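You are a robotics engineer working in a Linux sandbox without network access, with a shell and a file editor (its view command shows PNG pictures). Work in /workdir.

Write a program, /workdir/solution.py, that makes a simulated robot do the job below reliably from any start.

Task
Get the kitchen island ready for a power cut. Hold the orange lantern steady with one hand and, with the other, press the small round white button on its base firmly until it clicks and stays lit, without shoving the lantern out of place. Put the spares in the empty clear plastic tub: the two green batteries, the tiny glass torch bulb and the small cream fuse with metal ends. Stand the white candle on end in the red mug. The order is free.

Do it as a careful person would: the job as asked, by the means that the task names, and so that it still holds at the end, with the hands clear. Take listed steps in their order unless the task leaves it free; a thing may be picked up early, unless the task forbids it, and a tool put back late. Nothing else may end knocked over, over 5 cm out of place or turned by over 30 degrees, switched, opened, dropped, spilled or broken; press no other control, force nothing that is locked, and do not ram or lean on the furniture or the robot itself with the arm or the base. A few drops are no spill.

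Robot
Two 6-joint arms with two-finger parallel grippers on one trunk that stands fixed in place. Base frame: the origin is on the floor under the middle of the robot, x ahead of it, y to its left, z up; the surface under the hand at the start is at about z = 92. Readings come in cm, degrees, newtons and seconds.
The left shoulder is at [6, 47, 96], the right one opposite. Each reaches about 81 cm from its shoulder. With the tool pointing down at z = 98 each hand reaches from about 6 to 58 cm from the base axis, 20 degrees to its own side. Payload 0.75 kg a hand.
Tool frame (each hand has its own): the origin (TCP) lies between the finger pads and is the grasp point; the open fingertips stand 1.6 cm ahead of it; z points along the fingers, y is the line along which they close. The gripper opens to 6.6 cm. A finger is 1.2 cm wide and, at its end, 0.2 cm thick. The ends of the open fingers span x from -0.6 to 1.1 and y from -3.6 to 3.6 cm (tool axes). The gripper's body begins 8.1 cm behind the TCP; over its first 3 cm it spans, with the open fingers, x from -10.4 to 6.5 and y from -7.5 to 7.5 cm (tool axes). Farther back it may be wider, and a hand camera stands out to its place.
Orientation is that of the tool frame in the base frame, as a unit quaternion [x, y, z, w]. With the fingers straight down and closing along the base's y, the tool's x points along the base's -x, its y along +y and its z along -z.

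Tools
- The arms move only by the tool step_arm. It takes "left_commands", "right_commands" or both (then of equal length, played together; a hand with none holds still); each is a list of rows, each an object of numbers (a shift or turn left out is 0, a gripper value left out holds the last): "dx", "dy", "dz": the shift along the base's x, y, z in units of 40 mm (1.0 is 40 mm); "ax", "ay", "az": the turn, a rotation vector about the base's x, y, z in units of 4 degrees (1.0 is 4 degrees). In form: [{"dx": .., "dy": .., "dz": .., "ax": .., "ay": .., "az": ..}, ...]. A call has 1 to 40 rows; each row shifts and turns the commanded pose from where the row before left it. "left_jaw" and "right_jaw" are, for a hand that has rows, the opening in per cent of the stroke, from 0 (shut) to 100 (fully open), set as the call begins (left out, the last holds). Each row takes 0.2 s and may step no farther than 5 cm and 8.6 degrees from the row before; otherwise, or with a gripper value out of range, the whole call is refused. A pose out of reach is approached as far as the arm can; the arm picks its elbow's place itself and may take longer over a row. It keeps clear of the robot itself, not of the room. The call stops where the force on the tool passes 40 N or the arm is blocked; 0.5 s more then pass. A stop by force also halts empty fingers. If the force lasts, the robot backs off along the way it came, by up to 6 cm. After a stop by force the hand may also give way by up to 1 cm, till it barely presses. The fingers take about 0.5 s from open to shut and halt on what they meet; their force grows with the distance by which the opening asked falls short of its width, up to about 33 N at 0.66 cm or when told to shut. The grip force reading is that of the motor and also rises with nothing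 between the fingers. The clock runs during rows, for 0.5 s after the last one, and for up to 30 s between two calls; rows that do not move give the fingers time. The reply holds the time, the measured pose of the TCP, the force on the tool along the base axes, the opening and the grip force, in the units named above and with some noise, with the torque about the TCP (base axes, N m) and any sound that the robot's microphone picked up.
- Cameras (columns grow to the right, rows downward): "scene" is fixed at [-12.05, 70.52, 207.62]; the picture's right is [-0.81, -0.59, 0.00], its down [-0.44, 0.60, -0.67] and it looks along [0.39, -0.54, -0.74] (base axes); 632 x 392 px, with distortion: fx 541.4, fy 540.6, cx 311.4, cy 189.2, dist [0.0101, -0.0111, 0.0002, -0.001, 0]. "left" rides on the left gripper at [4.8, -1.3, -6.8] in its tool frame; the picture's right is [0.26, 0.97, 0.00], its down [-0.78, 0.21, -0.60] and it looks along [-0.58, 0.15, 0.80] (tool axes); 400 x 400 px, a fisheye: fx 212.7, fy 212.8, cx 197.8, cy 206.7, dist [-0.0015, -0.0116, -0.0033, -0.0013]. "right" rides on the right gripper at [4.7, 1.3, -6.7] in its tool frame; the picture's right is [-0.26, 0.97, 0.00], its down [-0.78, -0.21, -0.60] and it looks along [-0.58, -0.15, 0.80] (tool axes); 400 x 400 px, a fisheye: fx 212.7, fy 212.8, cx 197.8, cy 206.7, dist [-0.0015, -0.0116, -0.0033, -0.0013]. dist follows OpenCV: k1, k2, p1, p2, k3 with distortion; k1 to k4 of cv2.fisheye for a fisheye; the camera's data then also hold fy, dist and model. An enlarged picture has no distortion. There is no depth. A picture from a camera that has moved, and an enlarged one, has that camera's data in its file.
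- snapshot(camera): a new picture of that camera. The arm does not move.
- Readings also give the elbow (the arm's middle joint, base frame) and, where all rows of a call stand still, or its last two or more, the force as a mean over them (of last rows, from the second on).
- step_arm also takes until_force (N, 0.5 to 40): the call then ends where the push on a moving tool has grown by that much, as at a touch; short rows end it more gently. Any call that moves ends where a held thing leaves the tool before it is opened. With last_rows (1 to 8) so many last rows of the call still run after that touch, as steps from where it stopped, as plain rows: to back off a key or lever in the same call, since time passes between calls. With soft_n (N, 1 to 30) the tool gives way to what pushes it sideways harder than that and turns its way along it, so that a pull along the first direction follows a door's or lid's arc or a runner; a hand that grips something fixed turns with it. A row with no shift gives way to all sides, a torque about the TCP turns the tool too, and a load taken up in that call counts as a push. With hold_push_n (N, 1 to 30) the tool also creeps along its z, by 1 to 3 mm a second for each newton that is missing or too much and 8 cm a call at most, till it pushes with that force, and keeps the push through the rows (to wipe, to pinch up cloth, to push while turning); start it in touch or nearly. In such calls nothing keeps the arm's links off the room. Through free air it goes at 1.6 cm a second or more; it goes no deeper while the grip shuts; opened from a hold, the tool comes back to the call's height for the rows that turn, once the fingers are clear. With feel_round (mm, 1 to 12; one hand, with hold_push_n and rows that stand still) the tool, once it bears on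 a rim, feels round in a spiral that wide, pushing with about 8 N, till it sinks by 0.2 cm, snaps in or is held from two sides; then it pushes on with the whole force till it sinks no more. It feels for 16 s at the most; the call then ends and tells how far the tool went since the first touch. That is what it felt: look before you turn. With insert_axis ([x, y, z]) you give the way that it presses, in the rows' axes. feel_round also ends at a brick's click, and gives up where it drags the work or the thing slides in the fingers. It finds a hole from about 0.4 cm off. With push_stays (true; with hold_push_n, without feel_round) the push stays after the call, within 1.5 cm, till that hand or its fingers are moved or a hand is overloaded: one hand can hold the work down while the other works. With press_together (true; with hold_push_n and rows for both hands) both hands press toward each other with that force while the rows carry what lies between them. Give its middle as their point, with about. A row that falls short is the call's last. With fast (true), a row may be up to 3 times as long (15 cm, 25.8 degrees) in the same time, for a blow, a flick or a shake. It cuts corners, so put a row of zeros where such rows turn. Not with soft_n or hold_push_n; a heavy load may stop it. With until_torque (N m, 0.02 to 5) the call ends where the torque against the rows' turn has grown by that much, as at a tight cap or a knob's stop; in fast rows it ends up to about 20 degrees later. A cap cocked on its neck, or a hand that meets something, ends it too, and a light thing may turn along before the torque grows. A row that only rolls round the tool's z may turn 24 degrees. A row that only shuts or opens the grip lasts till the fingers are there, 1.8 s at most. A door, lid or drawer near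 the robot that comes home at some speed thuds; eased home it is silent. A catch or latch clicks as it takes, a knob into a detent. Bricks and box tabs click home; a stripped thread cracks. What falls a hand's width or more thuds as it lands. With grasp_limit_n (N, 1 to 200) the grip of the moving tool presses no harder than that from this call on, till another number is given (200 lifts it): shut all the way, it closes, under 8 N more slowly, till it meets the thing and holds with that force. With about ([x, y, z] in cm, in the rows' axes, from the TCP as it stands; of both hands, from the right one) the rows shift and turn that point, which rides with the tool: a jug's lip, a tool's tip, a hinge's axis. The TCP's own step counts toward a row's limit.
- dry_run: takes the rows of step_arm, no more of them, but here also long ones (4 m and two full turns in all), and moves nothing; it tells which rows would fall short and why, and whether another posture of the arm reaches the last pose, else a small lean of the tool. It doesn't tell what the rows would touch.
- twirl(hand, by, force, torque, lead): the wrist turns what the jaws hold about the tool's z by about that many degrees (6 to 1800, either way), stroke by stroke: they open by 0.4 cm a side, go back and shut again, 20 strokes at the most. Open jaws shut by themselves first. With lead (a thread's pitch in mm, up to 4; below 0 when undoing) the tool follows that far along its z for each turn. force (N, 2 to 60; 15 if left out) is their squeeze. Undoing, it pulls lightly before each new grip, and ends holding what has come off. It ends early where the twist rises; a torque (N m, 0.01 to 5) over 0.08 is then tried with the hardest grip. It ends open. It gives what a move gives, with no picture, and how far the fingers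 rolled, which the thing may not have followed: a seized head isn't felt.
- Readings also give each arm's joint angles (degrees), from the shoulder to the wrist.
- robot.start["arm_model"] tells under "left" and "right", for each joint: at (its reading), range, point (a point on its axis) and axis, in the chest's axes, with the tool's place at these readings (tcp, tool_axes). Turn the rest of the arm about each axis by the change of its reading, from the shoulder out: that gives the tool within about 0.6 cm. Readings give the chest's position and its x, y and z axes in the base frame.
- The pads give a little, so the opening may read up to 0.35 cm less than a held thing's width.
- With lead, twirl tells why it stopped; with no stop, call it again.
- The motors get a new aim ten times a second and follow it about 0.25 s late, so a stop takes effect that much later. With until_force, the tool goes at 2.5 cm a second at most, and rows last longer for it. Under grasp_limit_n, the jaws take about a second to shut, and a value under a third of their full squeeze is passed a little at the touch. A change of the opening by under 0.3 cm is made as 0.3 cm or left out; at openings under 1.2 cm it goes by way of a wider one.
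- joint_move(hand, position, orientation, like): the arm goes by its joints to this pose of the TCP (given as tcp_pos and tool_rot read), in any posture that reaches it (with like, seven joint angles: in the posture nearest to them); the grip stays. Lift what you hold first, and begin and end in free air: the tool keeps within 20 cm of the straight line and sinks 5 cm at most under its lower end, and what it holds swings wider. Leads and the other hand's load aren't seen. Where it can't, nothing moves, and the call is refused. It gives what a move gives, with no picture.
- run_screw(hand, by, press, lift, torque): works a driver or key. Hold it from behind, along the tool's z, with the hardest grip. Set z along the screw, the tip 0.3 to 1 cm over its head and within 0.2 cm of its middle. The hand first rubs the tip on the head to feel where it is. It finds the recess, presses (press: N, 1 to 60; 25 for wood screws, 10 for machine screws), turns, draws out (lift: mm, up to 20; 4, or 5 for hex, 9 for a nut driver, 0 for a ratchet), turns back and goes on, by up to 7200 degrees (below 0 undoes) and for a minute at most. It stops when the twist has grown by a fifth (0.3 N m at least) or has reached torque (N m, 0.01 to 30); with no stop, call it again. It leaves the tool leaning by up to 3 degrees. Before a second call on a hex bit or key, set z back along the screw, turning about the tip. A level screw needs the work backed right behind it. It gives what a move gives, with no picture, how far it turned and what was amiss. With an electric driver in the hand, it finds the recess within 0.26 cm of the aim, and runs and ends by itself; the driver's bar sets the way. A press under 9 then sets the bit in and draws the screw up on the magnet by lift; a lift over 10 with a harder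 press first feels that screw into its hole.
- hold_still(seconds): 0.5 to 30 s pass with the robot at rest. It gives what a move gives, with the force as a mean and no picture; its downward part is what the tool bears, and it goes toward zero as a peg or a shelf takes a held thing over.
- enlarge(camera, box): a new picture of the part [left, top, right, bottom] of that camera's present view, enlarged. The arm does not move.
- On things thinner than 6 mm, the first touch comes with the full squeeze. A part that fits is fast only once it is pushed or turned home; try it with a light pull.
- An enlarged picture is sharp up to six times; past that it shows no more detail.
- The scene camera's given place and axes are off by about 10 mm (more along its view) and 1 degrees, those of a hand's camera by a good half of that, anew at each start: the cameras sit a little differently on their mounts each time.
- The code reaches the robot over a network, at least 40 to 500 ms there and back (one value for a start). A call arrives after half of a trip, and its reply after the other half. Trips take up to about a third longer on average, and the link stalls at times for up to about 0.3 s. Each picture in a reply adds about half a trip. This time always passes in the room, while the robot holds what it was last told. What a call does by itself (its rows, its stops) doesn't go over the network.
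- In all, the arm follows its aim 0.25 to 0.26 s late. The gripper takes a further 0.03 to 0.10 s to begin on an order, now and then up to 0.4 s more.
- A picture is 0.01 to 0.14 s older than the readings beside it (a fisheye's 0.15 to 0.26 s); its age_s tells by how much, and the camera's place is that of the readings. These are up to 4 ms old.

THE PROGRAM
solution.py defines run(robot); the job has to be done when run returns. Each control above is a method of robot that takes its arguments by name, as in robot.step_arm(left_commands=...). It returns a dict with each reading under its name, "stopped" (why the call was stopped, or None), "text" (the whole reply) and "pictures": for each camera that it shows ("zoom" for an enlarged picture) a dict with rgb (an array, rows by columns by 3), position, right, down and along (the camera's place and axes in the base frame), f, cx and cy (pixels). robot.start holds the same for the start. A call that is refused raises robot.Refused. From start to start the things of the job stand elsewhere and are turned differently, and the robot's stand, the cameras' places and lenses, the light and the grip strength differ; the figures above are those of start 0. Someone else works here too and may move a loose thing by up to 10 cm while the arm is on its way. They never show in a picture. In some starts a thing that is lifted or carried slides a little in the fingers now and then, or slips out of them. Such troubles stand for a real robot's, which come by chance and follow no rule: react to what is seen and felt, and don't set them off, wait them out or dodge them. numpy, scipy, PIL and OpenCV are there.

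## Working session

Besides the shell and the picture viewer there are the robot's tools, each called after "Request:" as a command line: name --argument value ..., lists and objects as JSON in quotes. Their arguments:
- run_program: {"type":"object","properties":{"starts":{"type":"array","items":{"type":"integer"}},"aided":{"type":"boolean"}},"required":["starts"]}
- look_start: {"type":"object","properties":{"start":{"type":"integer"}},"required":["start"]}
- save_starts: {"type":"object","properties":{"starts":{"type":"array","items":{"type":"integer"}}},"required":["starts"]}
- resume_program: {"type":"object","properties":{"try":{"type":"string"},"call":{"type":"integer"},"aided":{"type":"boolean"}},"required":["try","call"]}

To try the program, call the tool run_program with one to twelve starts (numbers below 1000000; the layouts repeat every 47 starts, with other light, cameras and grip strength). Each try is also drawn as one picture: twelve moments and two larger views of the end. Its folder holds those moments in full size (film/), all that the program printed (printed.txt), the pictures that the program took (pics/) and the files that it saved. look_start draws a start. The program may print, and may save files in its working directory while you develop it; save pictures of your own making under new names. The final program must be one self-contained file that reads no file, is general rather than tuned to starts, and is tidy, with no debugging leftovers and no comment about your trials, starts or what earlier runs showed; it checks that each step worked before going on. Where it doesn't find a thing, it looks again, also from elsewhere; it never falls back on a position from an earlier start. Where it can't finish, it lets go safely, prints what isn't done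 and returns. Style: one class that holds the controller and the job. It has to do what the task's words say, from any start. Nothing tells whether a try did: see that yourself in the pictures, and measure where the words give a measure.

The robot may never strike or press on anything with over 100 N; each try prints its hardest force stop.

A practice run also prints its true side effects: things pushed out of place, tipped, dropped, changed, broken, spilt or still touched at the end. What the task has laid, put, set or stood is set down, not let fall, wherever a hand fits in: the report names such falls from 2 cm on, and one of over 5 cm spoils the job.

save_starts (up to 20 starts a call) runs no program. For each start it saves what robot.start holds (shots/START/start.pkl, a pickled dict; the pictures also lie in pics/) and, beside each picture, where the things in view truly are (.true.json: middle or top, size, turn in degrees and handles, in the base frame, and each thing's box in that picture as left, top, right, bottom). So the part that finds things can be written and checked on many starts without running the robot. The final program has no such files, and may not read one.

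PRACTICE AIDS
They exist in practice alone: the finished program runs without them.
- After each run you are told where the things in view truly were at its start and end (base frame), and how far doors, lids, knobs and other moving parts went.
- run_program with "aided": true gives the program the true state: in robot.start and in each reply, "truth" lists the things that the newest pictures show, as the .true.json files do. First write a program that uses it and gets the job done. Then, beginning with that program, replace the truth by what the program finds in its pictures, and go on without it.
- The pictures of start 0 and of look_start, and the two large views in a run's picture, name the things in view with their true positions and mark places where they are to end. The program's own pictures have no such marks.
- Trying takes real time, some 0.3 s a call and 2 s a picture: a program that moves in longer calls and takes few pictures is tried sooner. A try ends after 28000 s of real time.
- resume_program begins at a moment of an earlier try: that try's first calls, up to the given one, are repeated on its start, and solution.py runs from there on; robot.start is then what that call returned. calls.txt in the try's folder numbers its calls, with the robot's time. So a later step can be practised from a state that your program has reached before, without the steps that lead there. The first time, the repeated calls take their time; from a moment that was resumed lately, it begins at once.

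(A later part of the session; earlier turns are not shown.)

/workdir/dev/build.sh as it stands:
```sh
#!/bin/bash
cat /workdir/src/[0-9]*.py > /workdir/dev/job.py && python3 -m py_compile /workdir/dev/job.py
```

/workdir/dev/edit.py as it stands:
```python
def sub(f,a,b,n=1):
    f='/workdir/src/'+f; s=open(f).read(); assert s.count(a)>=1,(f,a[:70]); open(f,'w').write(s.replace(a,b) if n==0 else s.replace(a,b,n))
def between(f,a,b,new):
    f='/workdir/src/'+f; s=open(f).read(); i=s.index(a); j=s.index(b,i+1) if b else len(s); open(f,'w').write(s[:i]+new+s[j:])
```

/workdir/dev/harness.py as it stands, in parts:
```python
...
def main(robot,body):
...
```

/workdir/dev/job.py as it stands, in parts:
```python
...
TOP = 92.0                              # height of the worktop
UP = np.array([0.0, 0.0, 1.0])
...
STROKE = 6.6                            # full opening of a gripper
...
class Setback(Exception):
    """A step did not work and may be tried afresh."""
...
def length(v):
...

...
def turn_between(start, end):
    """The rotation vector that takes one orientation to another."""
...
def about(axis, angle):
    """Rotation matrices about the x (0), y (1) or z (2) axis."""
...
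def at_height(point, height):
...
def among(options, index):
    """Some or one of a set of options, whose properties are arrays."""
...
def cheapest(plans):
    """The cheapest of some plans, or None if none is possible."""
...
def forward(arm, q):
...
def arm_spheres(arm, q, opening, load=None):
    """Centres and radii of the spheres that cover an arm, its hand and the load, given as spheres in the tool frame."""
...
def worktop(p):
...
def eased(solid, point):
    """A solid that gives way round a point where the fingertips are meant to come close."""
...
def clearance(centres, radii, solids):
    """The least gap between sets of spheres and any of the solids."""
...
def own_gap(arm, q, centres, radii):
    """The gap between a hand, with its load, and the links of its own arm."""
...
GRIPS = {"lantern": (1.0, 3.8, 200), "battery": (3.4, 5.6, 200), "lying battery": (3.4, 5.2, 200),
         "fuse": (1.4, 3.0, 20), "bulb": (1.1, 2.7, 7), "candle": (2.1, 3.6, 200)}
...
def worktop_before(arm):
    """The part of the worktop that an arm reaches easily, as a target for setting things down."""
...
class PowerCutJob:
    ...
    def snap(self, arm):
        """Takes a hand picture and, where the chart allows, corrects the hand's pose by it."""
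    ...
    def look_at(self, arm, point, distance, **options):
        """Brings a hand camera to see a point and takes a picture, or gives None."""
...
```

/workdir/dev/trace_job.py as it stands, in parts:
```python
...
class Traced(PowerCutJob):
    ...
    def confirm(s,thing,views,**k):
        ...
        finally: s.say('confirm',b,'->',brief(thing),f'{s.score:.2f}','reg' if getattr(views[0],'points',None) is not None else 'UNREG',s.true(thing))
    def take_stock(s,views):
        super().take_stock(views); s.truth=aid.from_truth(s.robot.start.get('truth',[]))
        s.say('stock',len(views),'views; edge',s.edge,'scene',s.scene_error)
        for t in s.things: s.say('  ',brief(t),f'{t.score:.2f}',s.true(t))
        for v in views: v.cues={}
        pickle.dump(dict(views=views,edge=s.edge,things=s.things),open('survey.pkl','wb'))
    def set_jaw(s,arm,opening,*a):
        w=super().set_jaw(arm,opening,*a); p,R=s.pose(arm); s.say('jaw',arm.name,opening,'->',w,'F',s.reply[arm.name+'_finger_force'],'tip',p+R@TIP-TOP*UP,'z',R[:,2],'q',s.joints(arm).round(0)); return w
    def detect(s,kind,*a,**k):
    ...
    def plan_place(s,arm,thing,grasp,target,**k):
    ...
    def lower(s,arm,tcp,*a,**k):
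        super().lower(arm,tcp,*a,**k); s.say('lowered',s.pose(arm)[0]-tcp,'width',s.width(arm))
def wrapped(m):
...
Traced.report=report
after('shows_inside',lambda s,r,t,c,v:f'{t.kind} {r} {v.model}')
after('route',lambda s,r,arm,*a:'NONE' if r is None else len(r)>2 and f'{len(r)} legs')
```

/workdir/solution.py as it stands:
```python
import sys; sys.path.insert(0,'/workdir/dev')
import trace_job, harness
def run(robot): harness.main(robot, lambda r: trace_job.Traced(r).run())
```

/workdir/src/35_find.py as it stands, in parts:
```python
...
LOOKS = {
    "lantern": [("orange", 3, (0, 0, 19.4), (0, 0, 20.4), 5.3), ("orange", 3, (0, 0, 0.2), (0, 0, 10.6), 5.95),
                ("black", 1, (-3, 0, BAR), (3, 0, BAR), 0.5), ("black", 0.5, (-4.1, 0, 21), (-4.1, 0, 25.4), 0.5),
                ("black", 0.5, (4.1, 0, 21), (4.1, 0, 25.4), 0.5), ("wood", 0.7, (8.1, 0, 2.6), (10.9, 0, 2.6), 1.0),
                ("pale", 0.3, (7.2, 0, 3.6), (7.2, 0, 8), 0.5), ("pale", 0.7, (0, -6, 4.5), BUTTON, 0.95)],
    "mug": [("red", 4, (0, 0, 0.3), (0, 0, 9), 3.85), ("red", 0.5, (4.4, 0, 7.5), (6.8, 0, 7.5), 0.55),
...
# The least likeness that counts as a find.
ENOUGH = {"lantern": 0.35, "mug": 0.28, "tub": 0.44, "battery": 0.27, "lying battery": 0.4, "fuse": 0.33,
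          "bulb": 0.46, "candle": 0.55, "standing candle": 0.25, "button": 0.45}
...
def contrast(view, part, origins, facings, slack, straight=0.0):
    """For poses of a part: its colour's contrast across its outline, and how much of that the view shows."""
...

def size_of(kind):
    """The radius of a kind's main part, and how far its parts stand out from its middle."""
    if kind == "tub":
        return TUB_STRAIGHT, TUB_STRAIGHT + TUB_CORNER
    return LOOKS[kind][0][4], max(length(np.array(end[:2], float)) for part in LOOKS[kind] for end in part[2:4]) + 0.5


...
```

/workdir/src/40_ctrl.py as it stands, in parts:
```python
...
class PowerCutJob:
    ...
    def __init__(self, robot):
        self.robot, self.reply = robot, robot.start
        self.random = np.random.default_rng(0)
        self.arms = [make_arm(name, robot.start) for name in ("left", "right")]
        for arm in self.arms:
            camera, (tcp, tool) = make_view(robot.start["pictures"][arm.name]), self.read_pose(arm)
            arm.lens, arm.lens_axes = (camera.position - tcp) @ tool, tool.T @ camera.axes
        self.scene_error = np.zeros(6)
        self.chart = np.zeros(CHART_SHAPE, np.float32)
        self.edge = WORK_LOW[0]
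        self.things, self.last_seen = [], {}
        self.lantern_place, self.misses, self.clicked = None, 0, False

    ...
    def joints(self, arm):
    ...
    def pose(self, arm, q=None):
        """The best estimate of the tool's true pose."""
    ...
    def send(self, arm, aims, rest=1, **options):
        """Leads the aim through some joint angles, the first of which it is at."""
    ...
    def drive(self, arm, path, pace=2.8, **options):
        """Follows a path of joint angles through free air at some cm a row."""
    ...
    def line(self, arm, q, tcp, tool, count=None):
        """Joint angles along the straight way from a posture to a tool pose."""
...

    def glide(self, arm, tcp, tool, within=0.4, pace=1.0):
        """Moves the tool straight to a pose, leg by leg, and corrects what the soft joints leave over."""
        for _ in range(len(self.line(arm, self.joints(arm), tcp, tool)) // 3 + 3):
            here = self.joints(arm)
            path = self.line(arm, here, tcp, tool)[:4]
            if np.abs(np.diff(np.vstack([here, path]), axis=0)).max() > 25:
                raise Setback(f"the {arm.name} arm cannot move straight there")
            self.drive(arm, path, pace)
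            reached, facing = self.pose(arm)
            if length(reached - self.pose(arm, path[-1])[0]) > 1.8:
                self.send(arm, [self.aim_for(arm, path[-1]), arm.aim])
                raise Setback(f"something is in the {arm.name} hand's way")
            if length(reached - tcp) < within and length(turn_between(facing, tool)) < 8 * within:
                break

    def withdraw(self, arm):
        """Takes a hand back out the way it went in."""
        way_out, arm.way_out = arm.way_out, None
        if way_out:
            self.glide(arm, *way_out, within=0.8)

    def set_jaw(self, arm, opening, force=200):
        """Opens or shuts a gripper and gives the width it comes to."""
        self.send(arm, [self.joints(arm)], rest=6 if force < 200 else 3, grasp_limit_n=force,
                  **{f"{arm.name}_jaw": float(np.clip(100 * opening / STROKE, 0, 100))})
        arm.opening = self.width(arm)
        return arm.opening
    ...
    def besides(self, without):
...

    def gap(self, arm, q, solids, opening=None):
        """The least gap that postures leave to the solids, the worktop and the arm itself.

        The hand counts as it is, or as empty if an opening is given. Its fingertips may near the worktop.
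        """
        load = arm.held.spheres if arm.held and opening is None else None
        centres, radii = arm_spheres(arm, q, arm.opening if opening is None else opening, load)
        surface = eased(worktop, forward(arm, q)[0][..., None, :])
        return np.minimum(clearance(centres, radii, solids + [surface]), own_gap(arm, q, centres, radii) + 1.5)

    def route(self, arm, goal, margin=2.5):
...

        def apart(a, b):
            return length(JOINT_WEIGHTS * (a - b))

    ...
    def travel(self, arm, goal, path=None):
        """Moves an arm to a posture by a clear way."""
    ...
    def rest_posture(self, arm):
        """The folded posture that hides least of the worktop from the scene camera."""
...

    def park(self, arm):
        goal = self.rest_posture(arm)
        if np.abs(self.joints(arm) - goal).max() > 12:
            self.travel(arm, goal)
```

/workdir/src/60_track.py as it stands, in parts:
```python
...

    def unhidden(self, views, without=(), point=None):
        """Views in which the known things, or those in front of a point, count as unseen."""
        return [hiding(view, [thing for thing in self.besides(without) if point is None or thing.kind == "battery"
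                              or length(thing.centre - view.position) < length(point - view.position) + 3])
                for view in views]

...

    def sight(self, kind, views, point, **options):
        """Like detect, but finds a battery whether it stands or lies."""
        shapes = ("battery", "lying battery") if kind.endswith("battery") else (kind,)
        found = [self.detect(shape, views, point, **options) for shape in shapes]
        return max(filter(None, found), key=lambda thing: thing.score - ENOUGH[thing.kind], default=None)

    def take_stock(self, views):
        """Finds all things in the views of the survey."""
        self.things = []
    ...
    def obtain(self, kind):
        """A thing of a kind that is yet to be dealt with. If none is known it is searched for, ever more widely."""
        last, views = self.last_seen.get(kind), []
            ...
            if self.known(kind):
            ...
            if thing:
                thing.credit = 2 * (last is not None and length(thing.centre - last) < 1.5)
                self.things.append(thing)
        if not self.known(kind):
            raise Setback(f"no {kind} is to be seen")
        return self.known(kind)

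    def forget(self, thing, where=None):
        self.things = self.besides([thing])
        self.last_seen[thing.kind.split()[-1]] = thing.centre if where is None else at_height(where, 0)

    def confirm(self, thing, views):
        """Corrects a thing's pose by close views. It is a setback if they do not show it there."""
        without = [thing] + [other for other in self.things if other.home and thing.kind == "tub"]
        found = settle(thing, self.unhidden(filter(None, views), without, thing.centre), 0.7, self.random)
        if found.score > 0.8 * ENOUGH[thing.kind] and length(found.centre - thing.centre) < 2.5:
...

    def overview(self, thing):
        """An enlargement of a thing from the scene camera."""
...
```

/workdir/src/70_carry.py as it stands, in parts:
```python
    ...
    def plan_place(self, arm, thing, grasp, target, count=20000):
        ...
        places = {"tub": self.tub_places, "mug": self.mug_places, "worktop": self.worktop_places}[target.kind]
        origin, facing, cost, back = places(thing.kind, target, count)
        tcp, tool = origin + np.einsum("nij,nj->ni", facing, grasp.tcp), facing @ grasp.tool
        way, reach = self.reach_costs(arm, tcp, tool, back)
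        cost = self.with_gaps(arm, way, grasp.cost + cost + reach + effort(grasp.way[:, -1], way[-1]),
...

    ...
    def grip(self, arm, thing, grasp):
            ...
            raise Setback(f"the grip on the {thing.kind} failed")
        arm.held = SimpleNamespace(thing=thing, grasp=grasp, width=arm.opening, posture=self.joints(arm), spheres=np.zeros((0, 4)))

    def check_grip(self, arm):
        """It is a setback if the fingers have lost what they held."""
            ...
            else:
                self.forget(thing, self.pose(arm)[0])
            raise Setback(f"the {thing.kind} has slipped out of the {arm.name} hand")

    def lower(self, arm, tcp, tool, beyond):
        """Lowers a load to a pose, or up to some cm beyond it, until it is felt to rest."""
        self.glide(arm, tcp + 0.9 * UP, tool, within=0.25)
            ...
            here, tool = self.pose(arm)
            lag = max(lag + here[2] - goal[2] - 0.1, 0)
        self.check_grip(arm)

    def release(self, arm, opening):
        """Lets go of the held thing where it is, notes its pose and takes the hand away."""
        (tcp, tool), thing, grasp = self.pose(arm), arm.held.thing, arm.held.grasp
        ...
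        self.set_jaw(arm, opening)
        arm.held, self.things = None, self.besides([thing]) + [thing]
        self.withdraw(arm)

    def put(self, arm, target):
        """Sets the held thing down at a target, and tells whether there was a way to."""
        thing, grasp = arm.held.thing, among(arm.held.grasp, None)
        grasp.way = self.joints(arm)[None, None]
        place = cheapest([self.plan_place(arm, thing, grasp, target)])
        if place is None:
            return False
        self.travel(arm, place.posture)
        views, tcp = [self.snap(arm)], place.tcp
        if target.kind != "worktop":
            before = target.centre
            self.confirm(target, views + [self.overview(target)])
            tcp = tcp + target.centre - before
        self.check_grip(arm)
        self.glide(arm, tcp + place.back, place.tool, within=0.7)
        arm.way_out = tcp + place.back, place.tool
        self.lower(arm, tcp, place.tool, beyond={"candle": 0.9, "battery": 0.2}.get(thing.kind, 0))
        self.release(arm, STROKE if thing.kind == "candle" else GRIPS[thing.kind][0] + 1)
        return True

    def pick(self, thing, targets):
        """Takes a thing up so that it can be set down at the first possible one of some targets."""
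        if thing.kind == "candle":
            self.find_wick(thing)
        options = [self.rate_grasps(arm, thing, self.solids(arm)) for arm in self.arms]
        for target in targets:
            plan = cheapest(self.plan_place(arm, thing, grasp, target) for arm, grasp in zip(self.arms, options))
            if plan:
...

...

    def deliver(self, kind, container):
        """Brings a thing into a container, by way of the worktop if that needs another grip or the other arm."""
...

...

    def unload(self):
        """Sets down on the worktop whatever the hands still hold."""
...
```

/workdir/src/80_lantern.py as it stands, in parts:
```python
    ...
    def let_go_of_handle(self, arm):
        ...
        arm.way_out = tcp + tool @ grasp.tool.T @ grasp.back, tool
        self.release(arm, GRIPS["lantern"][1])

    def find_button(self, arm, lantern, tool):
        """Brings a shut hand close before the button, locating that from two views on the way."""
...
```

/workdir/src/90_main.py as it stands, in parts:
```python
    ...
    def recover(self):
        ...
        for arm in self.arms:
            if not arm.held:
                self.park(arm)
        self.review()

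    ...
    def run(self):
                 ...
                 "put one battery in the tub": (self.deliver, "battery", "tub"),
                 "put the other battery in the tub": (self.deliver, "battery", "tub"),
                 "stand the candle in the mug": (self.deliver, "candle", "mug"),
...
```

```bash
cd /workdir; for k in lantern mug battery tub candle fuse bulb; do echo -n "$k survey: "; cat runs/01[3-8]*/log.txt | grep -E "s    $k\(" | awk '{print $4}' | sort -n | tr '\n' ' '; echo; echo -n "   confirm: ";  cat runs/01[3-8]*/log.txt | grep -E "confirm $k\(" | awk '{print $7}' | sort -n | tr '\n' ' '; echo; done
```

```text
lantern survey: 0.53 0.64 0.64 0.64 0.64 0.64 0.64 0.66 0.68 0.68 
   confirm: 0.10 0.21 0.24 0.26 0.27 0.29 0.29 0.30 0.31 0.32 0.33 0.33 0.33 0.33 0.33 0.34 0.34 0.34 0.35 0.35 0.35 0.36 0.36 0.37 0.37 0.38 0.39 0.39 0.39 0.42 0.43 0.44 0.44 0.45 0.45 0.45 0.50 0.52 0.52 0.52 0.52 0.53 0.53 0.53 0.53 0.53 0.54 0.55 0.55 0.55 0.56 0.56 0.56 0.56 0.57 0.57 0.58 0.58 0.60 0.60 0.60 0.61 0.61 0.61 0.62 0.62 0.62 0.65 0.65 0.65 0.66 0.66 0.66 0.66 
mug survey: 0.37 0.38 0.52 0.52 0.54 0.61 0.62 0.62 0.63 0.66 
   confirm: 0.40 0.45 0.51 0.67 
battery survey: 0.38 0.42 0.48 0.48 0.51 0.51 0.51 0.51 0.51 0.52 0.52 0.52 0.52 0.53 0.53 0.53 0.54 0.54 0.54 0.55 
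   confirm: 0.19 0.23 0.33 0.33 0.35 0.37 0.39 0.42 0.43 0.44 0.44 0.45 0.47 0.48 0.49 0.49 0.49 0.49 0.52 0.53 0.54 0.54 0.60 0.60 0.63 0.69 0.70 0.71 0.74 
tub survey: 0.58 0.61 0.62 0.67 0.68 0.69 0.69 0.73 0.77 0.77 
   confirm: 0.02 0.10 0.53 0.57 0.59 0.61 0.65 0.67 0.67 0.69 0.69 0.70 0.72 0.74 0.76 0.84 0.89 
candle survey: 0.73 0.77 0.77 0.77 0.79 0.79 0.79 0.79 0.81 0.81 
   confirm: 0.68 0.71 0.71 0.73 0.76 0.76 0.79 0.81 0.82 0.82 0.83 0.84 0.85 0.88 0.88 0.88 
fuse survey: 0.47 0.48 0.52 0.53 0.53 0.54 0.54 0.54 0.55 0.61 
   confirm: 0.42 0.43 0.44 0.45 0.48 0.50 0.56 0.58 0.60 0.62 
bulb survey: 0.62 0.62 0.64 0.64 0.64 0.64 0.65 0.68 0.73 0.73 
   confirm: 0.61 0.62 0.65 0.67 0.73 0.74 0.75 0.75 
```

```bash
cd /workdir; PYTHONPATH=dev python3 - <<'E'
from edit import sub, between
between('40_ctrl.py','    def glide(','    def set_jaw(','''    def glide(self, arm, tcp, tool, within=0.4, pace=1.0):
        """Moves the tool straight to a pose, leg by leg, and corrects what the soft joints leave over."""
        owed = np.zeros(6)
        for _ in range(len(self.line(arm, self.joints(arm), tcp, tool)) // 3 + 3):
            here = self.joints(arm)
            path = self.line(arm, here, tcp, tool)[:4]
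            if np.abs(np.diff(np.vstack([here, path]), axis=0)).max() > 25:
                raise Setback(f"the {arm.name} arm cannot move straight there")
            self.drive(arm, path, pace)
            (reached, facing), owed = self.pose(arm), owed + path[-1] - self.joints(arm)
            if length(reached - self.pose(arm, self.joints(arm) + owed)[0]) > 1.8:
                self.send(arm, [arm.aim + owed, arm.aim])
                raise Setback(f"something is in the {arm.name} hand's way")
            if length(reached - tcp) < within and length(turn_between(facing, tool)) < 8 * within:
                break

    def withdraw(self, arm):
        """Takes a hand back out the way it went in, at the second try if need be."""
        way_out, arm.way_out = arm.way_out, None
        if way_out:
            try:
                self.glide(arm, *way_out, within=0.8)
            except Setback:
                self.glide(arm, *way_out, within=0.8)

''')
between('40_ctrl.py','    def gap(self','        def apart(','''    def gaps(self, arm, q, solids, opening=None):
        """The gaps that postures leave to each of the solids, to the worktop and to the arm itself.

        The hand counts as it is, or as empty if an opening is given. Its fingertips may near the worktop.
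        """
        load = arm.held.spheres if arm.held and opening is None else None
        centres, radii = arm_spheres(arm, q, arm.opening if opening is None else opening, load)
        surface = eased(worktop, forward(arm, q)[0][..., None, :])
        return np.array([clearance(centres, radii, [solid]) for solid in solids + [surface]]
                        + [own_gap(arm, q, centres, radii) + 1.5])

    def gap(self, arm, q, solids, opening=None):
        return self.gaps(arm, q, solids, opening).min(0)

    def route(self, arm, goal, margin=2.5):
        """A clear path of straight legs in joint space, or None. Near its ends it may be as tight as they are."""
        start, solids = self.joints(arm), self.solids(arm)
        ends = np.array([start, goal])
        end_tcps, end_gaps = forward(arm, ends)[0], self.gaps(arm, ends, solids)

        def clear(a, b):
            q = np.linspace(a, b, int(np.abs(b - a).max() / 2.5) + 3)
            tcp = forward(arm, q)[0]
            away = length(tcp[:, None] - end_tcps)
            allowed = np.minimum(margin, (end_gaps[:, None] - 0.3 + 0.12 * away).min(2))
            needed = np.maximum(allowed.min(0), np.minimum(allowed, 0.8))
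            inward = np.minimum(self.edge + 4 if arm.held else 10, (end_tcps[:, 0] - 2 + 0.1 * away).min(1))
            upward = np.minimum(TOP + 11, (end_tcps[:, 2] - 1.5 + 0.15 * away).min(1))
            return (tcp[:, 0] > inward).all() and (tcp[:, 2] > upward).all() and (self.gaps(arm, q, solids) > needed).all()

''')
between('40_ctrl.py','    def park(',None,'''    def park(self, arm):
        """Folds an arm away, unless it holds something."""
        goal = self.rest_posture(arm)
        if not arm.held and np.abs(self.joints(arm) - goal).max() > 12:
            self.travel(arm, goal)
''')
sub('90_main.py','''            if not arm.held:
                self.park(arm)''','''            self.park(arm)''')
sub('40_ctrl.py','self.things, self.last_seen = [], {}','self.things, self.last_seen, self.let_go = [], {}, None')
sub('35_find.py','"battery": 0.27,','"battery": 0.33,')
sub('35_find.py','''def size_of(kind):''','''def agreement(thing, views):
    """How well a thing's main part fits the view that it fits worst."""
    fits, shown = np.hstack([contrast(view, LOOKS[thing.kind][0], thing.centre[None], about(2, [thing.yaw]), 0.3) for view in views])
    return np.min((fits + 0.1) / (shown + 0.15))


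def size_of(kind):''')
between('60_track.py','    def sight(','    def take_stock(','''    def sight(self, kind, views, point, **options):
        """Like detect, but finds a battery whether it stands or lies."""
        shapes = ("battery", "lying battery") if kind.endswith("battery") else (kind,)
        found = [self.detect(shape, views, point, **options) for shape in shapes]
        views = self.unhidden(views, options.get("without", ()))
        return max(filter(None, found), key=lambda thing: agreement(thing, views) + 0.1 * (thing.kind == "battery"), default=None)

''')
sub('60_track.py','''                thing.credit = 2 * (last is not None and length(thing.centre - last) < 1.5)
''','''                thing.credit = 2 * (last is not None and length(thing.centre - last) < 1.5)
                for content in self.contents(kind):
                    content.centre = content.centre + thing.centre - last
''')
sub('60_track.py','''    def unhidden(''','''    def contents(self, kind):
        """The things that have been put in the tub or the mug."""
        return [thing for thing in self.things if thing.home and kind == ("mug" if thing.kind.endswith("candle") else "tub")]

    def unhidden(''')
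sub('60_track.py','''        without = [thing] + [other for other in self.things if other.home and thing.kind == "tub"]
''','''        without = [thing] + self.contents(thing.kind) * (thing.kind == "tub")
''')
sub('60_track.py','''    def forget(self, thing, where=None):
        self.things = self.besides([thing])
        self.last_seen[thing.kind.split()[-1]] = thing.centre if where is None else at_height(where, 0)
''','''    def forget(self, thing):
        self.things, self.last_seen[thing.kind.split()[-1]] = self.besides([thing]), thing.centre
''')
sub('70_carry.py','''                self.forget(thing, self.pose(arm)[0])
''','''                thing.centre, self.let_go = at_height(self.pose(arm)[0], 0), thing
                self.forget(thing)
''')
sub('70_carry.py','''        origin, facing, cost, back = places(thing.kind, target, count)
''','''        origin, facing, cost, back = places(thing.kind, target, count)
        cost = cost + sum(6 * np.exp(-(length(origin - tried) / 2.5) ** 2) for tried in (arm.held.tried if arm.held else []))
''')
sub('70_carry.py','''        arm.held = SimpleNamespace(thing=thing, grasp=grasp, width=arm.opening, posture=self.joints(arm), spheres=np.zeros((0, 4)))
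''','''        arm.held = SimpleNamespace(thing=thing, grasp=grasp, width=arm.opening, posture=self.joints(arm),
                                   spheres=np.zeros((0, 4)), tried=[])
''')
sub('70_carry.py','''until it is felt to rest."""''','''until it is felt to rest. Gives its height above the pose."""''')
sub('70_carry.py','''            lag = max(lag + here[2] - goal[2] - 0.1, 0)
        self.check_grip(arm)
''','''            lag = max(lag + here[2] - goal[2] - 0.1, 0)
        self.check_grip(arm)
        return here[2] - tcp[2]
''')
sub('70_carry.py','''        """Lets go of the held thing where it is, notes its pose and takes the hand away."""''','''        """Lets go of the held thing where it is, and notes its pose."""''')
sub('70_carry.py','''        arm.held, self.things = None, self.besides([thing]) + [thing]
        self.withdraw(arm)
''','''        arm.held, self.things = None, self.besides([thing]) + [thing]
''')
sub('80_lantern.py','''        self.release(arm, GRIPS["lantern"][1])
''','''        self.release(arm, GRIPS["lantern"][1])
        self.withdraw(arm)
''')
between('70_carry.py','    def put(','    def pick(','''    def put(self, arm, target):
        """Sets the held thing down at a target, and tells whether there was a way to."""
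        thing, grasp, tried = arm.held.thing, among(arm.held.grasp, None), arm.held.tried
        grasp.way, inside = self.joints(arm)[None, None], target.kind != "worktop"
        place = cheapest([self.plan_place(arm, thing, grasp, target)])
        if place is None or inside and len(tried) > 2:
            return False
        self.travel(arm, place.posture)
        view, planned = self.snap(arm), target.centre
        if inside:
            self.confirm(target, [view, self.overview(target)])
        tcp = place.tcp + target.centre - planned
        self.check_grip(arm)
        self.glide(arm, tcp + place.back, place.tool, within=0.7)
        arm.way_out = tcp + place.back, place.tool
        tried.append(place.origin)
        if self.lower(arm, tcp, place.tool, {"candle": 0.9, "battery": 0.2}.get(thing.kind, 0)) > 0.8 and len(tried) == 1:
            raise Setback(f"the {thing.kind} comes to rest too high")
        self.release(arm, STROKE if thing.kind == "candle" else GRIPS[thing.kind][0] + 1)
        if inside:
            thing.home, self.let_go = True, thing
        if target.kind == "mug":
            thing.kind, thing.centre = "standing candle", target.centre
        self.withdraw(arm)
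        return True

''')
between('70_carry.py','    def deliver(','    def unload(','''    def deliver(self, kind, container, count=1):
        """Sees to it that a container holds count things of a kind.

        A thing goes by way of the worktop if it needs another grip or the other arm.
        """
        container = self.obtain(container)
        self.check_delivery(container)
        if sum(thing.kind.endswith(kind) for thing in self.contents(container.kind)) >= count:
            return
        nearby = worktop_before(min(self.arms, key=lambda arm: length(arm.shoulder - container.centre)))
        arm = next((arm for arm in self.arms if arm.held), None) or self.pick(self.obtain(kind), [container, nearby])
        if not self.put(arm, container):
            self.put(arm, nearby)
            raise Setback(f"the {kind} has to be gripped anew")
        self.check_delivery(container)

    def look_into(self, container):
        """Views of a container from a hand above it and from the scene camera. Corrects its pose by them."""
        arm = min(self.arms, key=lambda arm: length(self.pose(arm)[0] - container.centre))
        above = self.look_at(arm, container.centre + 4 * UP, 18, slant=20, without=[container] + self.contents(container.kind))
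        self.park(arm)
        views = [view for view in (above, self.overview(container)) if view]
        self.confirm(container, views)
        return views

    def shows_inside(self, thing, container, views):
        """Whether views show a thing in a container. Notes where it has come to rest."""
        found = self.sight("standing candle" if container.kind == "mug" else thing.kind, views, container.centre,
                           reach=4.8 if container.kind == "tub" else 2.8, without=[thing, container])
        if found:
            thing.kind, thing.centre, thing.yaw = found.kind, found.centre, found.yaw
        return bool(found)

    def check_delivery(self, container):
        """Looks for the thing that last left a hand, if that was at a container.

        One that slipped has to show inside. One that was set down inside may be hidden, but must not show outside.
        """
        thing = self.let_go
        if thing and length(thing.centre - container.centre) < 12:
            views = self.look_into(container)
            self.let_go = None
            if self.shows_inside(thing, container, views):
                thing.home, self.things = True, self.besides([thing]) + [thing]
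            elif thing.home:
                stray = self.sight(thing.kind.split()[-1], views, container.centre)
                if stray and stray.score > 1.2 * ENOUGH[stray.kind]:
                    self.things = self.besides([thing]) + [stray]
                    raise Setback(f"the {stray.kind} lies beside the {container.kind}")
            for other in self.contents(container.kind):
                if other is not thing:
                    self.shows_inside(other, container, views)
        self.let_go = None

''')
sub('90_main.py','''"put the other battery in the tub": (self.deliver, "battery", "tub"),''','''"put the other battery in the tub": (self.deliver, "battery", "tub", 2),''')
E
sed -i "s/f'{t.kind} {r} {v.model}'/f'{brief(t)} {r} '+s.true(t)/; s/super().lower(arm,tcp,\*a,\*\*k); s.say('lowered',s.pose(arm)\[0\]-tcp,'width',s.width(arm))/h=super().lower(arm,tcp,*a,**k); s.say('lowered',s.pose(arm)[0]-tcp,'width',s.width(arm)); return h/" dev/trace_job.py
cat > dev/show.sh <<'E'
#!/bin/bash
# brief view of runs
for d in runs/$1*; do echo == $d; grep -E "SETBACK|Traceback|Error|STOPPED|REFUSED|SOUND|Not done|is done|real time|NONE|shows_inside.*False|pressing_pose|plan_stroke|plan_press${2:+|$2}" $d/log.txt | cut -c1-${3:-150}; done
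E
bash dev/build.sh; grep -n "lowered" dev/trace_job.py; python3 dev/feas.py 4 | cut -c1-150
```

```text
42:        h=super().lower(arm,tcp,*a,**k); s.say('lowered',s.pose(arm)[0]-tcp,'width',s.width(arm)); return h
 4 e30 9s L[ 48.1 -21.1]67 shift 0.0 turn 140 left 2.9 bend 82/100  [r 23/24 lift0 y0.9 b58] [r 1/1 lift0 y0.0 b105]
```

```bash
cd /workdir; PYTHONPATH=dev python3 - <<'E'
from edit import sub, between
between('70_carry.py','''        if sum(thing.kind.endswith(kind) for thing in self.contents''','    def look_into(','''        while sum(thing.kind.endswith(kind) for thing in self.contents(container.kind)) < count:
            nearby = worktop_before(min(self.arms, key=lambda arm: length(arm.shoulder - container.centre)))
            arm = next((arm for arm in self.arms if arm.held), None) or self.pick(self.obtain(kind), [container, nearby])
            if not self.put(arm, container):
                self.put(arm, nearby)
                raise Setback(f"the {kind} has to be gripped anew")
            self.check_delivery(container)

''')
E
cat > dev/full.py <<'E'
import sys,shutil; sys.path.insert(0,'/workdir/dev')
import trace_job, harness
def run(robot):
    shutil.copy('/workdir/dev/job.py','job.py')
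    harness.main(robot, lambda r: trace_job.Traced(r).run())
E
cp dev/full.py solution.py; bash dev/build.sh
```

```text
(no output)
```

Request:
run_program --starts '[14,1,6,11]' --aided true

```text
start 14: the program ran to its end; ended at 1512 s after 693 calls; force stops 0; side effects: cartridge fuse on the floor; cartridge fuse was dropped, not set down; picture: runs/019_start14/film.png
truly, at the start (base frame, cm): wind-up lantern middle [58.0, -26.7, 105.4], turned 176.0 degrees; lantern switch middle [58.5, -20.3, 96.5], slid to -0.0 (shut 0.0, open 0.4); torch battery middle [49.9, 19.1, 95.0], turned 27.0 degrees; food tub middle [46.5, -9.9, 95.5], turned -105.0 degrees; torch battery middle [46.4, 26.1, 95.0], turned -146.0 degrees; torch bulb middle [38.8, 0.4, 92.6], turned 2.0 degrees; cartridge fuse middle [44.9, 10.8, 92.7], turned -89.0 degrees; household candle middle [35.1, -44.7, 93.0], turned 150.0 degrees; red mug middle [51.9, -56.5, 96.5], turned -94.0 degrees; lantern crank middle [49.1, -26.0, 95.5], turned to 0.0 degrees (shut 0.0, open 360.0); sugar cane stick middle [59.2, 38.0, 93.4], turned -175.0 degrees; sugar cane stick middle [62.8, 38.0, 93.4], turned -4.0 degrees; juice glass middle [65.0, 60.0, 96.8], turned 90.0 degrees; juice glass middle [63.0, -15.0, 96.8], turned 90.0 degrees
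truly, at the end (base frame, cm): wind-up lantern middle [58.2, -26.5, 105.4], turned 175.0 degrees; lantern switch middle [58.8, -20.2, 96.5], slid to -0.0 (shut 0.0, open 0.4); torch battery middle [45.8, -6.8, 95.4], turned -26.0 degrees; food tub middle [47.0, -9.8, 95.5], turned -102.0 degrees; torch battery middle [44.5, -10.6, 95.4], turned 138.0 degrees; torch bulb middle [51.3, -8.8, 93.0], turned 27.0 degrees; cartridge fuse middle [26.4, -11.3, 0.7], turned -175.0 degrees; household candle middle [52.4, -54.8, 100.6], turned -126.0 degrees; red mug middle [51.9, -56.5, 96.5], turned -94.0 degrees; lantern crank middle [49.4, -25.8, 95.5], turned to 0.0 degrees (shut 0.0, open 360.0); sugar cane stick middle [59.2, 38.0, 93.4], turned -175.0 degrees; juice glass middle [62.0, -38.0, 96.8], turned 90.0 degrees
truly, parts that move: lantern switch slides from 0 (shut) to 4 (open) mm: -0 at the start, -0 to 4 on the way, -0 at the end; lantern crank turns from 0 (shut) to 360 (open) degrees: 0 at the start, 0 to 0 on the way, 0 at the end; island bowl cupboard left drawer slides from 0 (shut) to 300 (open) mm: 0 at the start, 0 to 0 on the way, 0 at the end; island bowl cupboard right drawer slides from 0 (shut) to 300 (open) mm: 0 at the start, 0 to 0 on the way, 0 at the end; island gadget cupboard left drawer slides from 0 (shut) to 300 (open) mm: 0 at the start, 0 to 0 on the way, 0 at the end; cane mill crank turns from 0 (shut) to 360 (open) degrees: -0 at the start, -0 to -0 on the way, -0 at the end; island gadget cupboard right drawer slides from 0 (shut) to 300 (open) mm: 0 at the start, 0 to 0 on the way, 0 at the end; kitchen scale tare button slides from 0 (shut) to 2 (open) mm: -0 at the start, -0 to -0 on the way, -0 at the end

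start 1: the program ran to its end; ended at 451 s after 284 calls; force stops 0; side effects: none; picture: runs/019_start1/film.png
truly, at the start (base frame, cm): wind-up lantern middle [55.0, -3.0, 105.4], turned -120.0 degrees; lantern switch middle [49.5, 0.2, 96.5], slid to -0.0 (shut 0.0, open 0.4); torch battery middle [46.6, 47.3, 95.0], turned -43.0 degrees; food tub middle [54.3, 19.5, 95.5], turned 102.0 degrees; torch battery middle [54.9, 49.6, 95.0], turned 149.0 degrees; cartridge fuse middle [42.0, 35.3, 92.7], turned 51.0 degrees; household candle middle [42.4, -0.4, 93.0], turned -170.0 degrees; red mug middle [54.1, -24.4, 96.5], turned -20.0 degrees; juice glass middle [67.0, 45.0, 96.8], turned 90.0 degrees; island gadget cupboard right drawer middle [51.8, -46.6, 76.8], slid to 0.0 (shut 0.0, open 30.0)
truly, at the end (base frame, cm): wind-up lantern middle [55.0, -3.0, 105.4], turned -120.0 degrees; lantern switch middle [49.5, 0.2, 96.5], slid to -0.0 (shut 0.0, open 0.4); torch battery middle [53.5, 21.0, 95.4], turned -68.0 degrees; food tub middle [54.3, 19.5, 95.5], turned 102.0 degrees; torch battery middle [54.5, 16.2, 95.4], turned 91.0 degrees; torch bulb middle [53.2, 9.3, 92.6], turned -155.0 degrees; cartridge fuse middle [57.0, 17.7, 93.1], turned 32.0 degrees; household candle middle [52.0, -24.6, 100.6], turned -108.0 degrees; red mug middle [54.1, -24.4, 96.5], turned -20.0 degrees
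truly, parts that move: lantern switch slides from 0 (shut) to 4 (open) mm: -0 at the start, -0 to 4 on the way, -0 at the end; island gadget cupboard right drawer slides from 0 (shut) to 300 (open) mm: 0 at the start, 0 to 0 on the way, 0 at the end; island bowl cupboard right drawer slides from 0 (shut) to 300 (open) mm: 0 at the start, 0 to 0 on the way, 0 at the end; lantern crank turns from 0 (shut) to 360 (open) degrees: 0 at the start, 0 to 0 on the way, 0 at the end; island gadget cupboard left drawer slides from 0 (shut) to 300 (open) mm: 0 at the start, 0 to 0 on the way, 0 at the end

start 6: the program ran to its end; ended at 4866 s after 2574 calls; force stops 0; side effects: battery on the floor; battery was dropped, not set down; picture: runs/019_start6/film.png
truly, at the start (base frame, cm): wind-up lantern middle [64.3, -9.8, 105.4], turned -77.0 degrees; torch battery middle [48.2, 37.2, 95.0], turned -35.0 degrees; food tub middle [66.2, 15.0, 95.5], turned -98.0 degrees; torch battery middle [58.4, 25.6, 95.0], turned 72.0 degrees; torch bulb middle [53.5, 13.8, 92.6], turned -117.0 degrees; cartridge fuse middle [55.4, 20.6, 92.7], turned 92.0 degrees; household candle middle [52.1, -10.1, 93.0], turned -174.0 degrees; red mug middle [61.6, -42.6, 96.5], turned -76.0 degrees
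truly, at the end (base frame, cm): wind-up lantern middle [64.3, -9.8, 105.4], turned -77.0 degrees; torch battery middle [32.7, 29.0, 3.0], turned 43.0 degrees; food tub middle [66.2, 15.0, 95.5], turned -98.0 degrees; torch battery middle [58.4, 25.6, 95.0], turned 72.0 degrees; torch bulb middle [53.5, 13.8, 92.6], turned -117.0 degrees; cartridge fuse middle [55.4, 20.6, 92.7], turned 92.0 degrees; household candle middle [52.1, -10.1, 93.0], turned -174.0 degrees; red mug middle [61.6, -42.6, 96.5], turned -76.0 degrees
truly, parts that move: lantern switch slides from 0 (shut) to 4 (open) mm: -0 at the start, -0 to -0 on the way, -0 at the end; island bowl cupboard right drawer slides from 0 (shut) to 300 (open) mm: 0 at the start, 0 to 0 on the way, 0 at the end; island gadget cupboard right drawer slides from 0 (shut) to 300 (open) mm: 0 at the start, 0 to 0 on the way, 0 at the end; lantern crank turns from 0 (shut) to 360 (open) degrees: 0 at the start, 0 to 0 on the way, 0 at the end; island gadget cupboard left drawer slides from 0 (shut) to 300 (open) mm: 0 at the start, 0 to 0 on the way, 0 at the end; island bowl cupboard left drawer slides from 0 (shut) to 300 (open) mm: 0 at the start, 0 to 0 on the way, 0 at the end

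start 11: the program ran to its end; ended at 481 s after 291 calls; force stops 0; side effects: none; picture: runs/019_start11/film.png
truly, at the start (base frame, cm): wind-up lantern middle [55.1, -4.6, 105.4], turned -174.0 degrees; lantern switch middle [54.4, 1.7, 96.5], slid to -0.0 (shut 0.0, open 0.4); torch battery middle [39.6, 40.2, 95.0], turned 127.0 degrees; food tub middle [57.6, 27.0, 95.5], turned -3.0 degrees; torch battery middle [48.9, 49.4, 95.0], turned -168.0 degrees; torch bulb middle [47.4, 8.7, 92.6], turned -69.0 degrees; cartridge fuse middle [46.5, 27.9, 92.7], turned 27.0 degrees; household candle middle [40.2, -9.3, 93.0], turned -12.0 degrees; red mug middle [54.4, -29.3, 96.5], turned 108.0 degrees; lantern crank middle [46.3, -5.6, 95.5], turned to 0.0 degrees (shut 0.0, open 360.0); island gadget cupboard right drawer middle [51.8, -46.6, 76.8], slid to 0.0 (shut 0.0, open 30.0)
truly, at the end (base frame, cm): wind-up lantern middle [55.8, -4.4, 105.4], turned -173.0 degrees; lantern switch middle [55.1, 1.9, 96.5], slid to -0.0 (shut 0.0, open 0.4); torch battery middle [59.4, 28.9, 95.4], turned -53.0 degrees; food tub middle [57.6, 27.0, 95.5], turned -3.0 degrees; torch battery middle [56.3, 24.2, 95.4], turned -140.0 degrees; torch bulb middle [56.3, 29.4, 92.9], turned -104.0 degrees; cartridge fuse middle [57.5, 26.8, 93.1], turned -102.0 degrees; household candle middle [55.4, -32.0, 100.6], turned -7.0 degrees; red mug middle [54.4, -29.3, 96.5], turned 108.0 degrees
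truly, parts that move: lantern switch slides from 0 (shut) to 4 (open) mm: -0 at the start, -0 to 4 on the way, -0 at the end; lantern crank turns from 0 (shut) to 360 (open) degrees: 0 at the start, -0.7 to 0 on the way, -0.7 at the end; island gadget cupboard right drawer slides from 0 (shut) to 300 (open) mm: 0 at the start, 0 to 0 on the way, 0 at the end; island gadget cupboard left drawer slides from 0 (shut) to 300 (open) mm: 0 at the start, 0 to 0 on the way, 0 at the end; island bowl cupboard right drawer slides from 0 (shut) to 300 (open) mm: 0 at the start, 0 to 0 on the way, 0 at the end
```

```bash
cd /workdir; bash dev/show.sh 019
```

```text
== runs/019_start1
  59    105s SETBACK no hand can take the bulb
  61    107s SETBACK no hand can take the bulb
  63    109s SETBACK no hand can take the bulb
  65    111s SETBACK no hand can take the bulb
  67    113s SETBACK no hand can take the bulb
  69    116s SETBACK no hand can take the bulb
  71    118s SETBACK no hand can take the bulb
 140    225s SETBACK the candle does not show where it was
 178    300s SETBACK the candle has to be gripped anew
 216    362s  plan_press left 2.3 push [ 0.37 -0.28  0.88] q [-59.  21. 101.  92.  32. 123.] hold z [-0.96  0.02 -0.29] q [ 35.  21.  65.  48.  31. 12
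 216    362s  pressing_pose lantern(55.3,-2.9,0.0,-121) -> lantern(55.3,-2.9,0.0,-121)
 217    362s  plan_press left 2.3 push [0.18 0.46 0.87] q [-60.  22.  99.  86.  33.  23.] hold z [-0.95  0.   -0.3 ] q [ 34.  22.  63.  47.  33. -50.]
   SOUND 243 heard click
 265    431s SETBACK no hand can take the bulb
 267    433s SETBACK no hand can take the bulb
 269    435s SETBACK no hand can take the bulb
 271    438s SETBACK no hand can take the bulb
 273    440s SETBACK no hand can take the bulb
 275    442s SETBACK no hand can take the bulb
 277    444s SETBACK no hand can take the bulb
Not done: put the bulb in the tub.
real time 961 cpu 56
== runs/019_start11
  69    118s SETBACK the bulb does not show where it was
 178    306s SETBACK something is in the right hand's way
 193    332s SETBACK the candle does not show where it was
 241    412s  plan_press left 4.3 push [ 0.23 -0.49  0.84] q [-30.  27.  90. -81.  29.  17.] hold z [-0.95 -0.04 -0.3 ] q [  53.   28.   53.  -58.   5
 241    412s  pressing_pose lantern(55.9,-4.3,0.0,-171) -> lantern(55.9,-4.3,0.0,-171)
 242    412s  plan_press left 4.1 push [ 0.23 -0.49  0.84] q [-30.  27.  91. -82.  29.  19.] hold z [-0.96  0.   -0.27] q [  54.   29.   53.  -61.   5
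   SOUND 266 heard click
The job is done.
real time 1028 cpu 56
== runs/019_start14
  33     73s SETBACK the fuse does not show where it was
   SOUND 57 heard thud
  59    120s SETBACK the fuse has to be gripped anew
  65    135s SETBACK the fuse does not show where it was
 103    231s SETBACK no fuse is to be seen
 125    276s SETBACK the fuse does not show where it was
 162    368s SETBACK no fuse is to be seen
 200    459s SETBACK no fuse is to be seen
 232    517s   shows_inside bulb(47.9,-9.9,0.0,-83) False err(-3.1,-0.8,-19) z1.0 t34
 330    680s  plan_press none
 330    680s  pressing_pose lantern(58.0,-26.4,0.0,177) -> lantern(43.5,-26.3,0.0,207)
 331    680s  plan_stroke right 15/15 lift 2 cost 0.3 y_z -0.04
 357    733s  plan_press left 7.3 push [-0.06 -0.43  0.9 ] q [ -71.   43.   73.  110.   33. -138.] hold z [-0.81 -0.01 -0.59] q [ 27. -17. 100.   2.  
   SOUND 380 heard click
 437    896s SETBACK no fuse is to be seen
 472    983s SETBACK no fuse is to be seen
 509   1073s SETBACK no fuse is to be seen
 546   1168s SETBACK no fuse is to be seen
 585   1262s SETBACK no fuse is to be seen
 622   1356s SETBACK no fuse is to be seen
 659   1449s SETBACK no fuse is to be seen
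 665   1462s  plan_stroke right 14/14 lift 2 cost 0.4 y_z 0.02
Not done: put the fuse in the tub.
real time 3295 cpu 349
== runs/019_start6
  64    130s SETBACK no tub is to be seen
 103    202s SETBACK no tub is to be seen
 141    273s SETBACK no tub is to be seen
 180    342s SETBACK no tub is to be seen
 219    411s SETBACK no tub is to be seen
 258    480s SETBACK no tub is to be seen
 297    550s SETBACK no tub is to be seen
 338    622s SETBACK no tub is to be seen
 377    692s SETBACK no tub is to be seen
 416    761s SETBACK no tub is to be seen
 455    830s SETBACK no tub is to be seen
 494    898s SETBACK no tub is to be seen
 533    963s SETBACK no tub is to be seen
 572   1034s SETBACK no tub is to be seen
 613   1105s SETBACK no tub is to be seen
 652   1172s SETBACK no tub is to be seen
 691   1239s SETBACK no tub is to be seen
 730   1312s SETBACK no tub is to be seen
 769   1380s SETBACK no tub is to be seen
 819   1468s SETBACK the tub does not show where it was
 827   1477s SETBACK the tub does not show where it was
   SOUND 838 heard thud
 881   1581s SETBACK no tub is to be seen
 922   1674s SETBACK no tub is to be seen
 963   1761s SETBACK no tub is to be seen
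1004   1849s SETBACK no tub is to be seen
1045   1938s SETBACK no tub is to be seen
1086   2024s SETBACK no tub is to be seen
1127   2109s SETBACK no tub is to be seen
1168   2181s SETBACK no mug is to be seen
1205   2243s SETBACK no mug is to be seen
1243   2304s SETBACK no mug is to be seen
1282   2372s SETBACK no mug is to be seen
1321   2437s SETBACK no mug is to be seen
1360   2505s SETBACK no mug is to be seen
1397   2572s SETBACK no mug is to be seen
1437   2647s SETBACK no lantern is to be seen
1476   2730s SETBACK no lantern is to be seen
1515   2806s SETBACK no lantern is to be seen
1554   2887s SETBACK no lantern is to be seen
1593   2967s SETBACK no lantern is to be seen
1632   3044s SETBACK no lantern is to be seen
1671   3121s SETBACK no lantern is to be seen
1714   3217s SETBACK no tub is to be seen
1755   3306s SETBACK no tub is to be seen
1796   3392s SETBACK no tub is to be seen
1837   3478s SETBACK no tub is to be seen
1878   3566s SETBACK no tub is to be seen
1905   3620s SETBACK no hand can take the fuse
1908   3625s SETBACK no hand can take the fuse
1912   3629s SETBACK no hand can take the bulb
1914   3631s SETBACK no hand can take the bulb
1916   3633s SETBACK no hand can take the bulb
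1918   3635s SETBACK no hand can take the bulb
1920   3637s SETBACK no hand can take the bulb
1922   3639s SETBACK no hand can take the bulb
1924   3642s SETBACK no hand can take the bulb
1931   3652s SETBACK the battery does not show where it was
1972   3742s SETBACK no battery is to be seen
1994   3785s SETBACK no hand can take the battery
1996   3789s SETBACK no hand can take the battery
1998   3791s SETBACK no hand can take the battery
2000   3793s SETBACK no hand can take the battery
2002   3795s SETBACK no hand can take the battery
2006   3799s SETBACK no hand can take the battery
2008   3801s SETBACK no hand can take the battery
2010   3803s SETBACK no hand can take the battery
2012   3805s SETBACK no hand can take the battery
2014   3807s SETBACK no hand can take the battery
2016   3809s SETBACK no hand can take the battery
2018   3811s SETBACK no hand can take the battery
2058   3882s SETBACK no mug is to be seen
2097   3950s SETBACK no mug is to be seen
2136   4016s SETBACK no mug is to be seen
2175   4082s SETBACK no mug is to be seen
2214   4151s SETBACK no mug is to be seen
2253   4216s SETBACK no mug is to be seen
2292   4278s SETBACK no mug is to be seen
2333   4355s SETBACK no lantern is to be seen
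2372   4439s SETBACK no lantern is to be seen
2411   4516s SETBACK no lantern is to be seen
2450   4601s SETBACK no lantern is to be seen
2489   4684s SETBACK no lantern is to be seen
2528   4764s SETBACK no lantern is to be seen
2567   4852s SETBACK no lantern is to be seen
Not done: put the fuse in the tub; put the bulb in the tub; put one battery in the tub; put the other battery in the tub; stand the candle in the mug;
real time 9343 cpu 804
```

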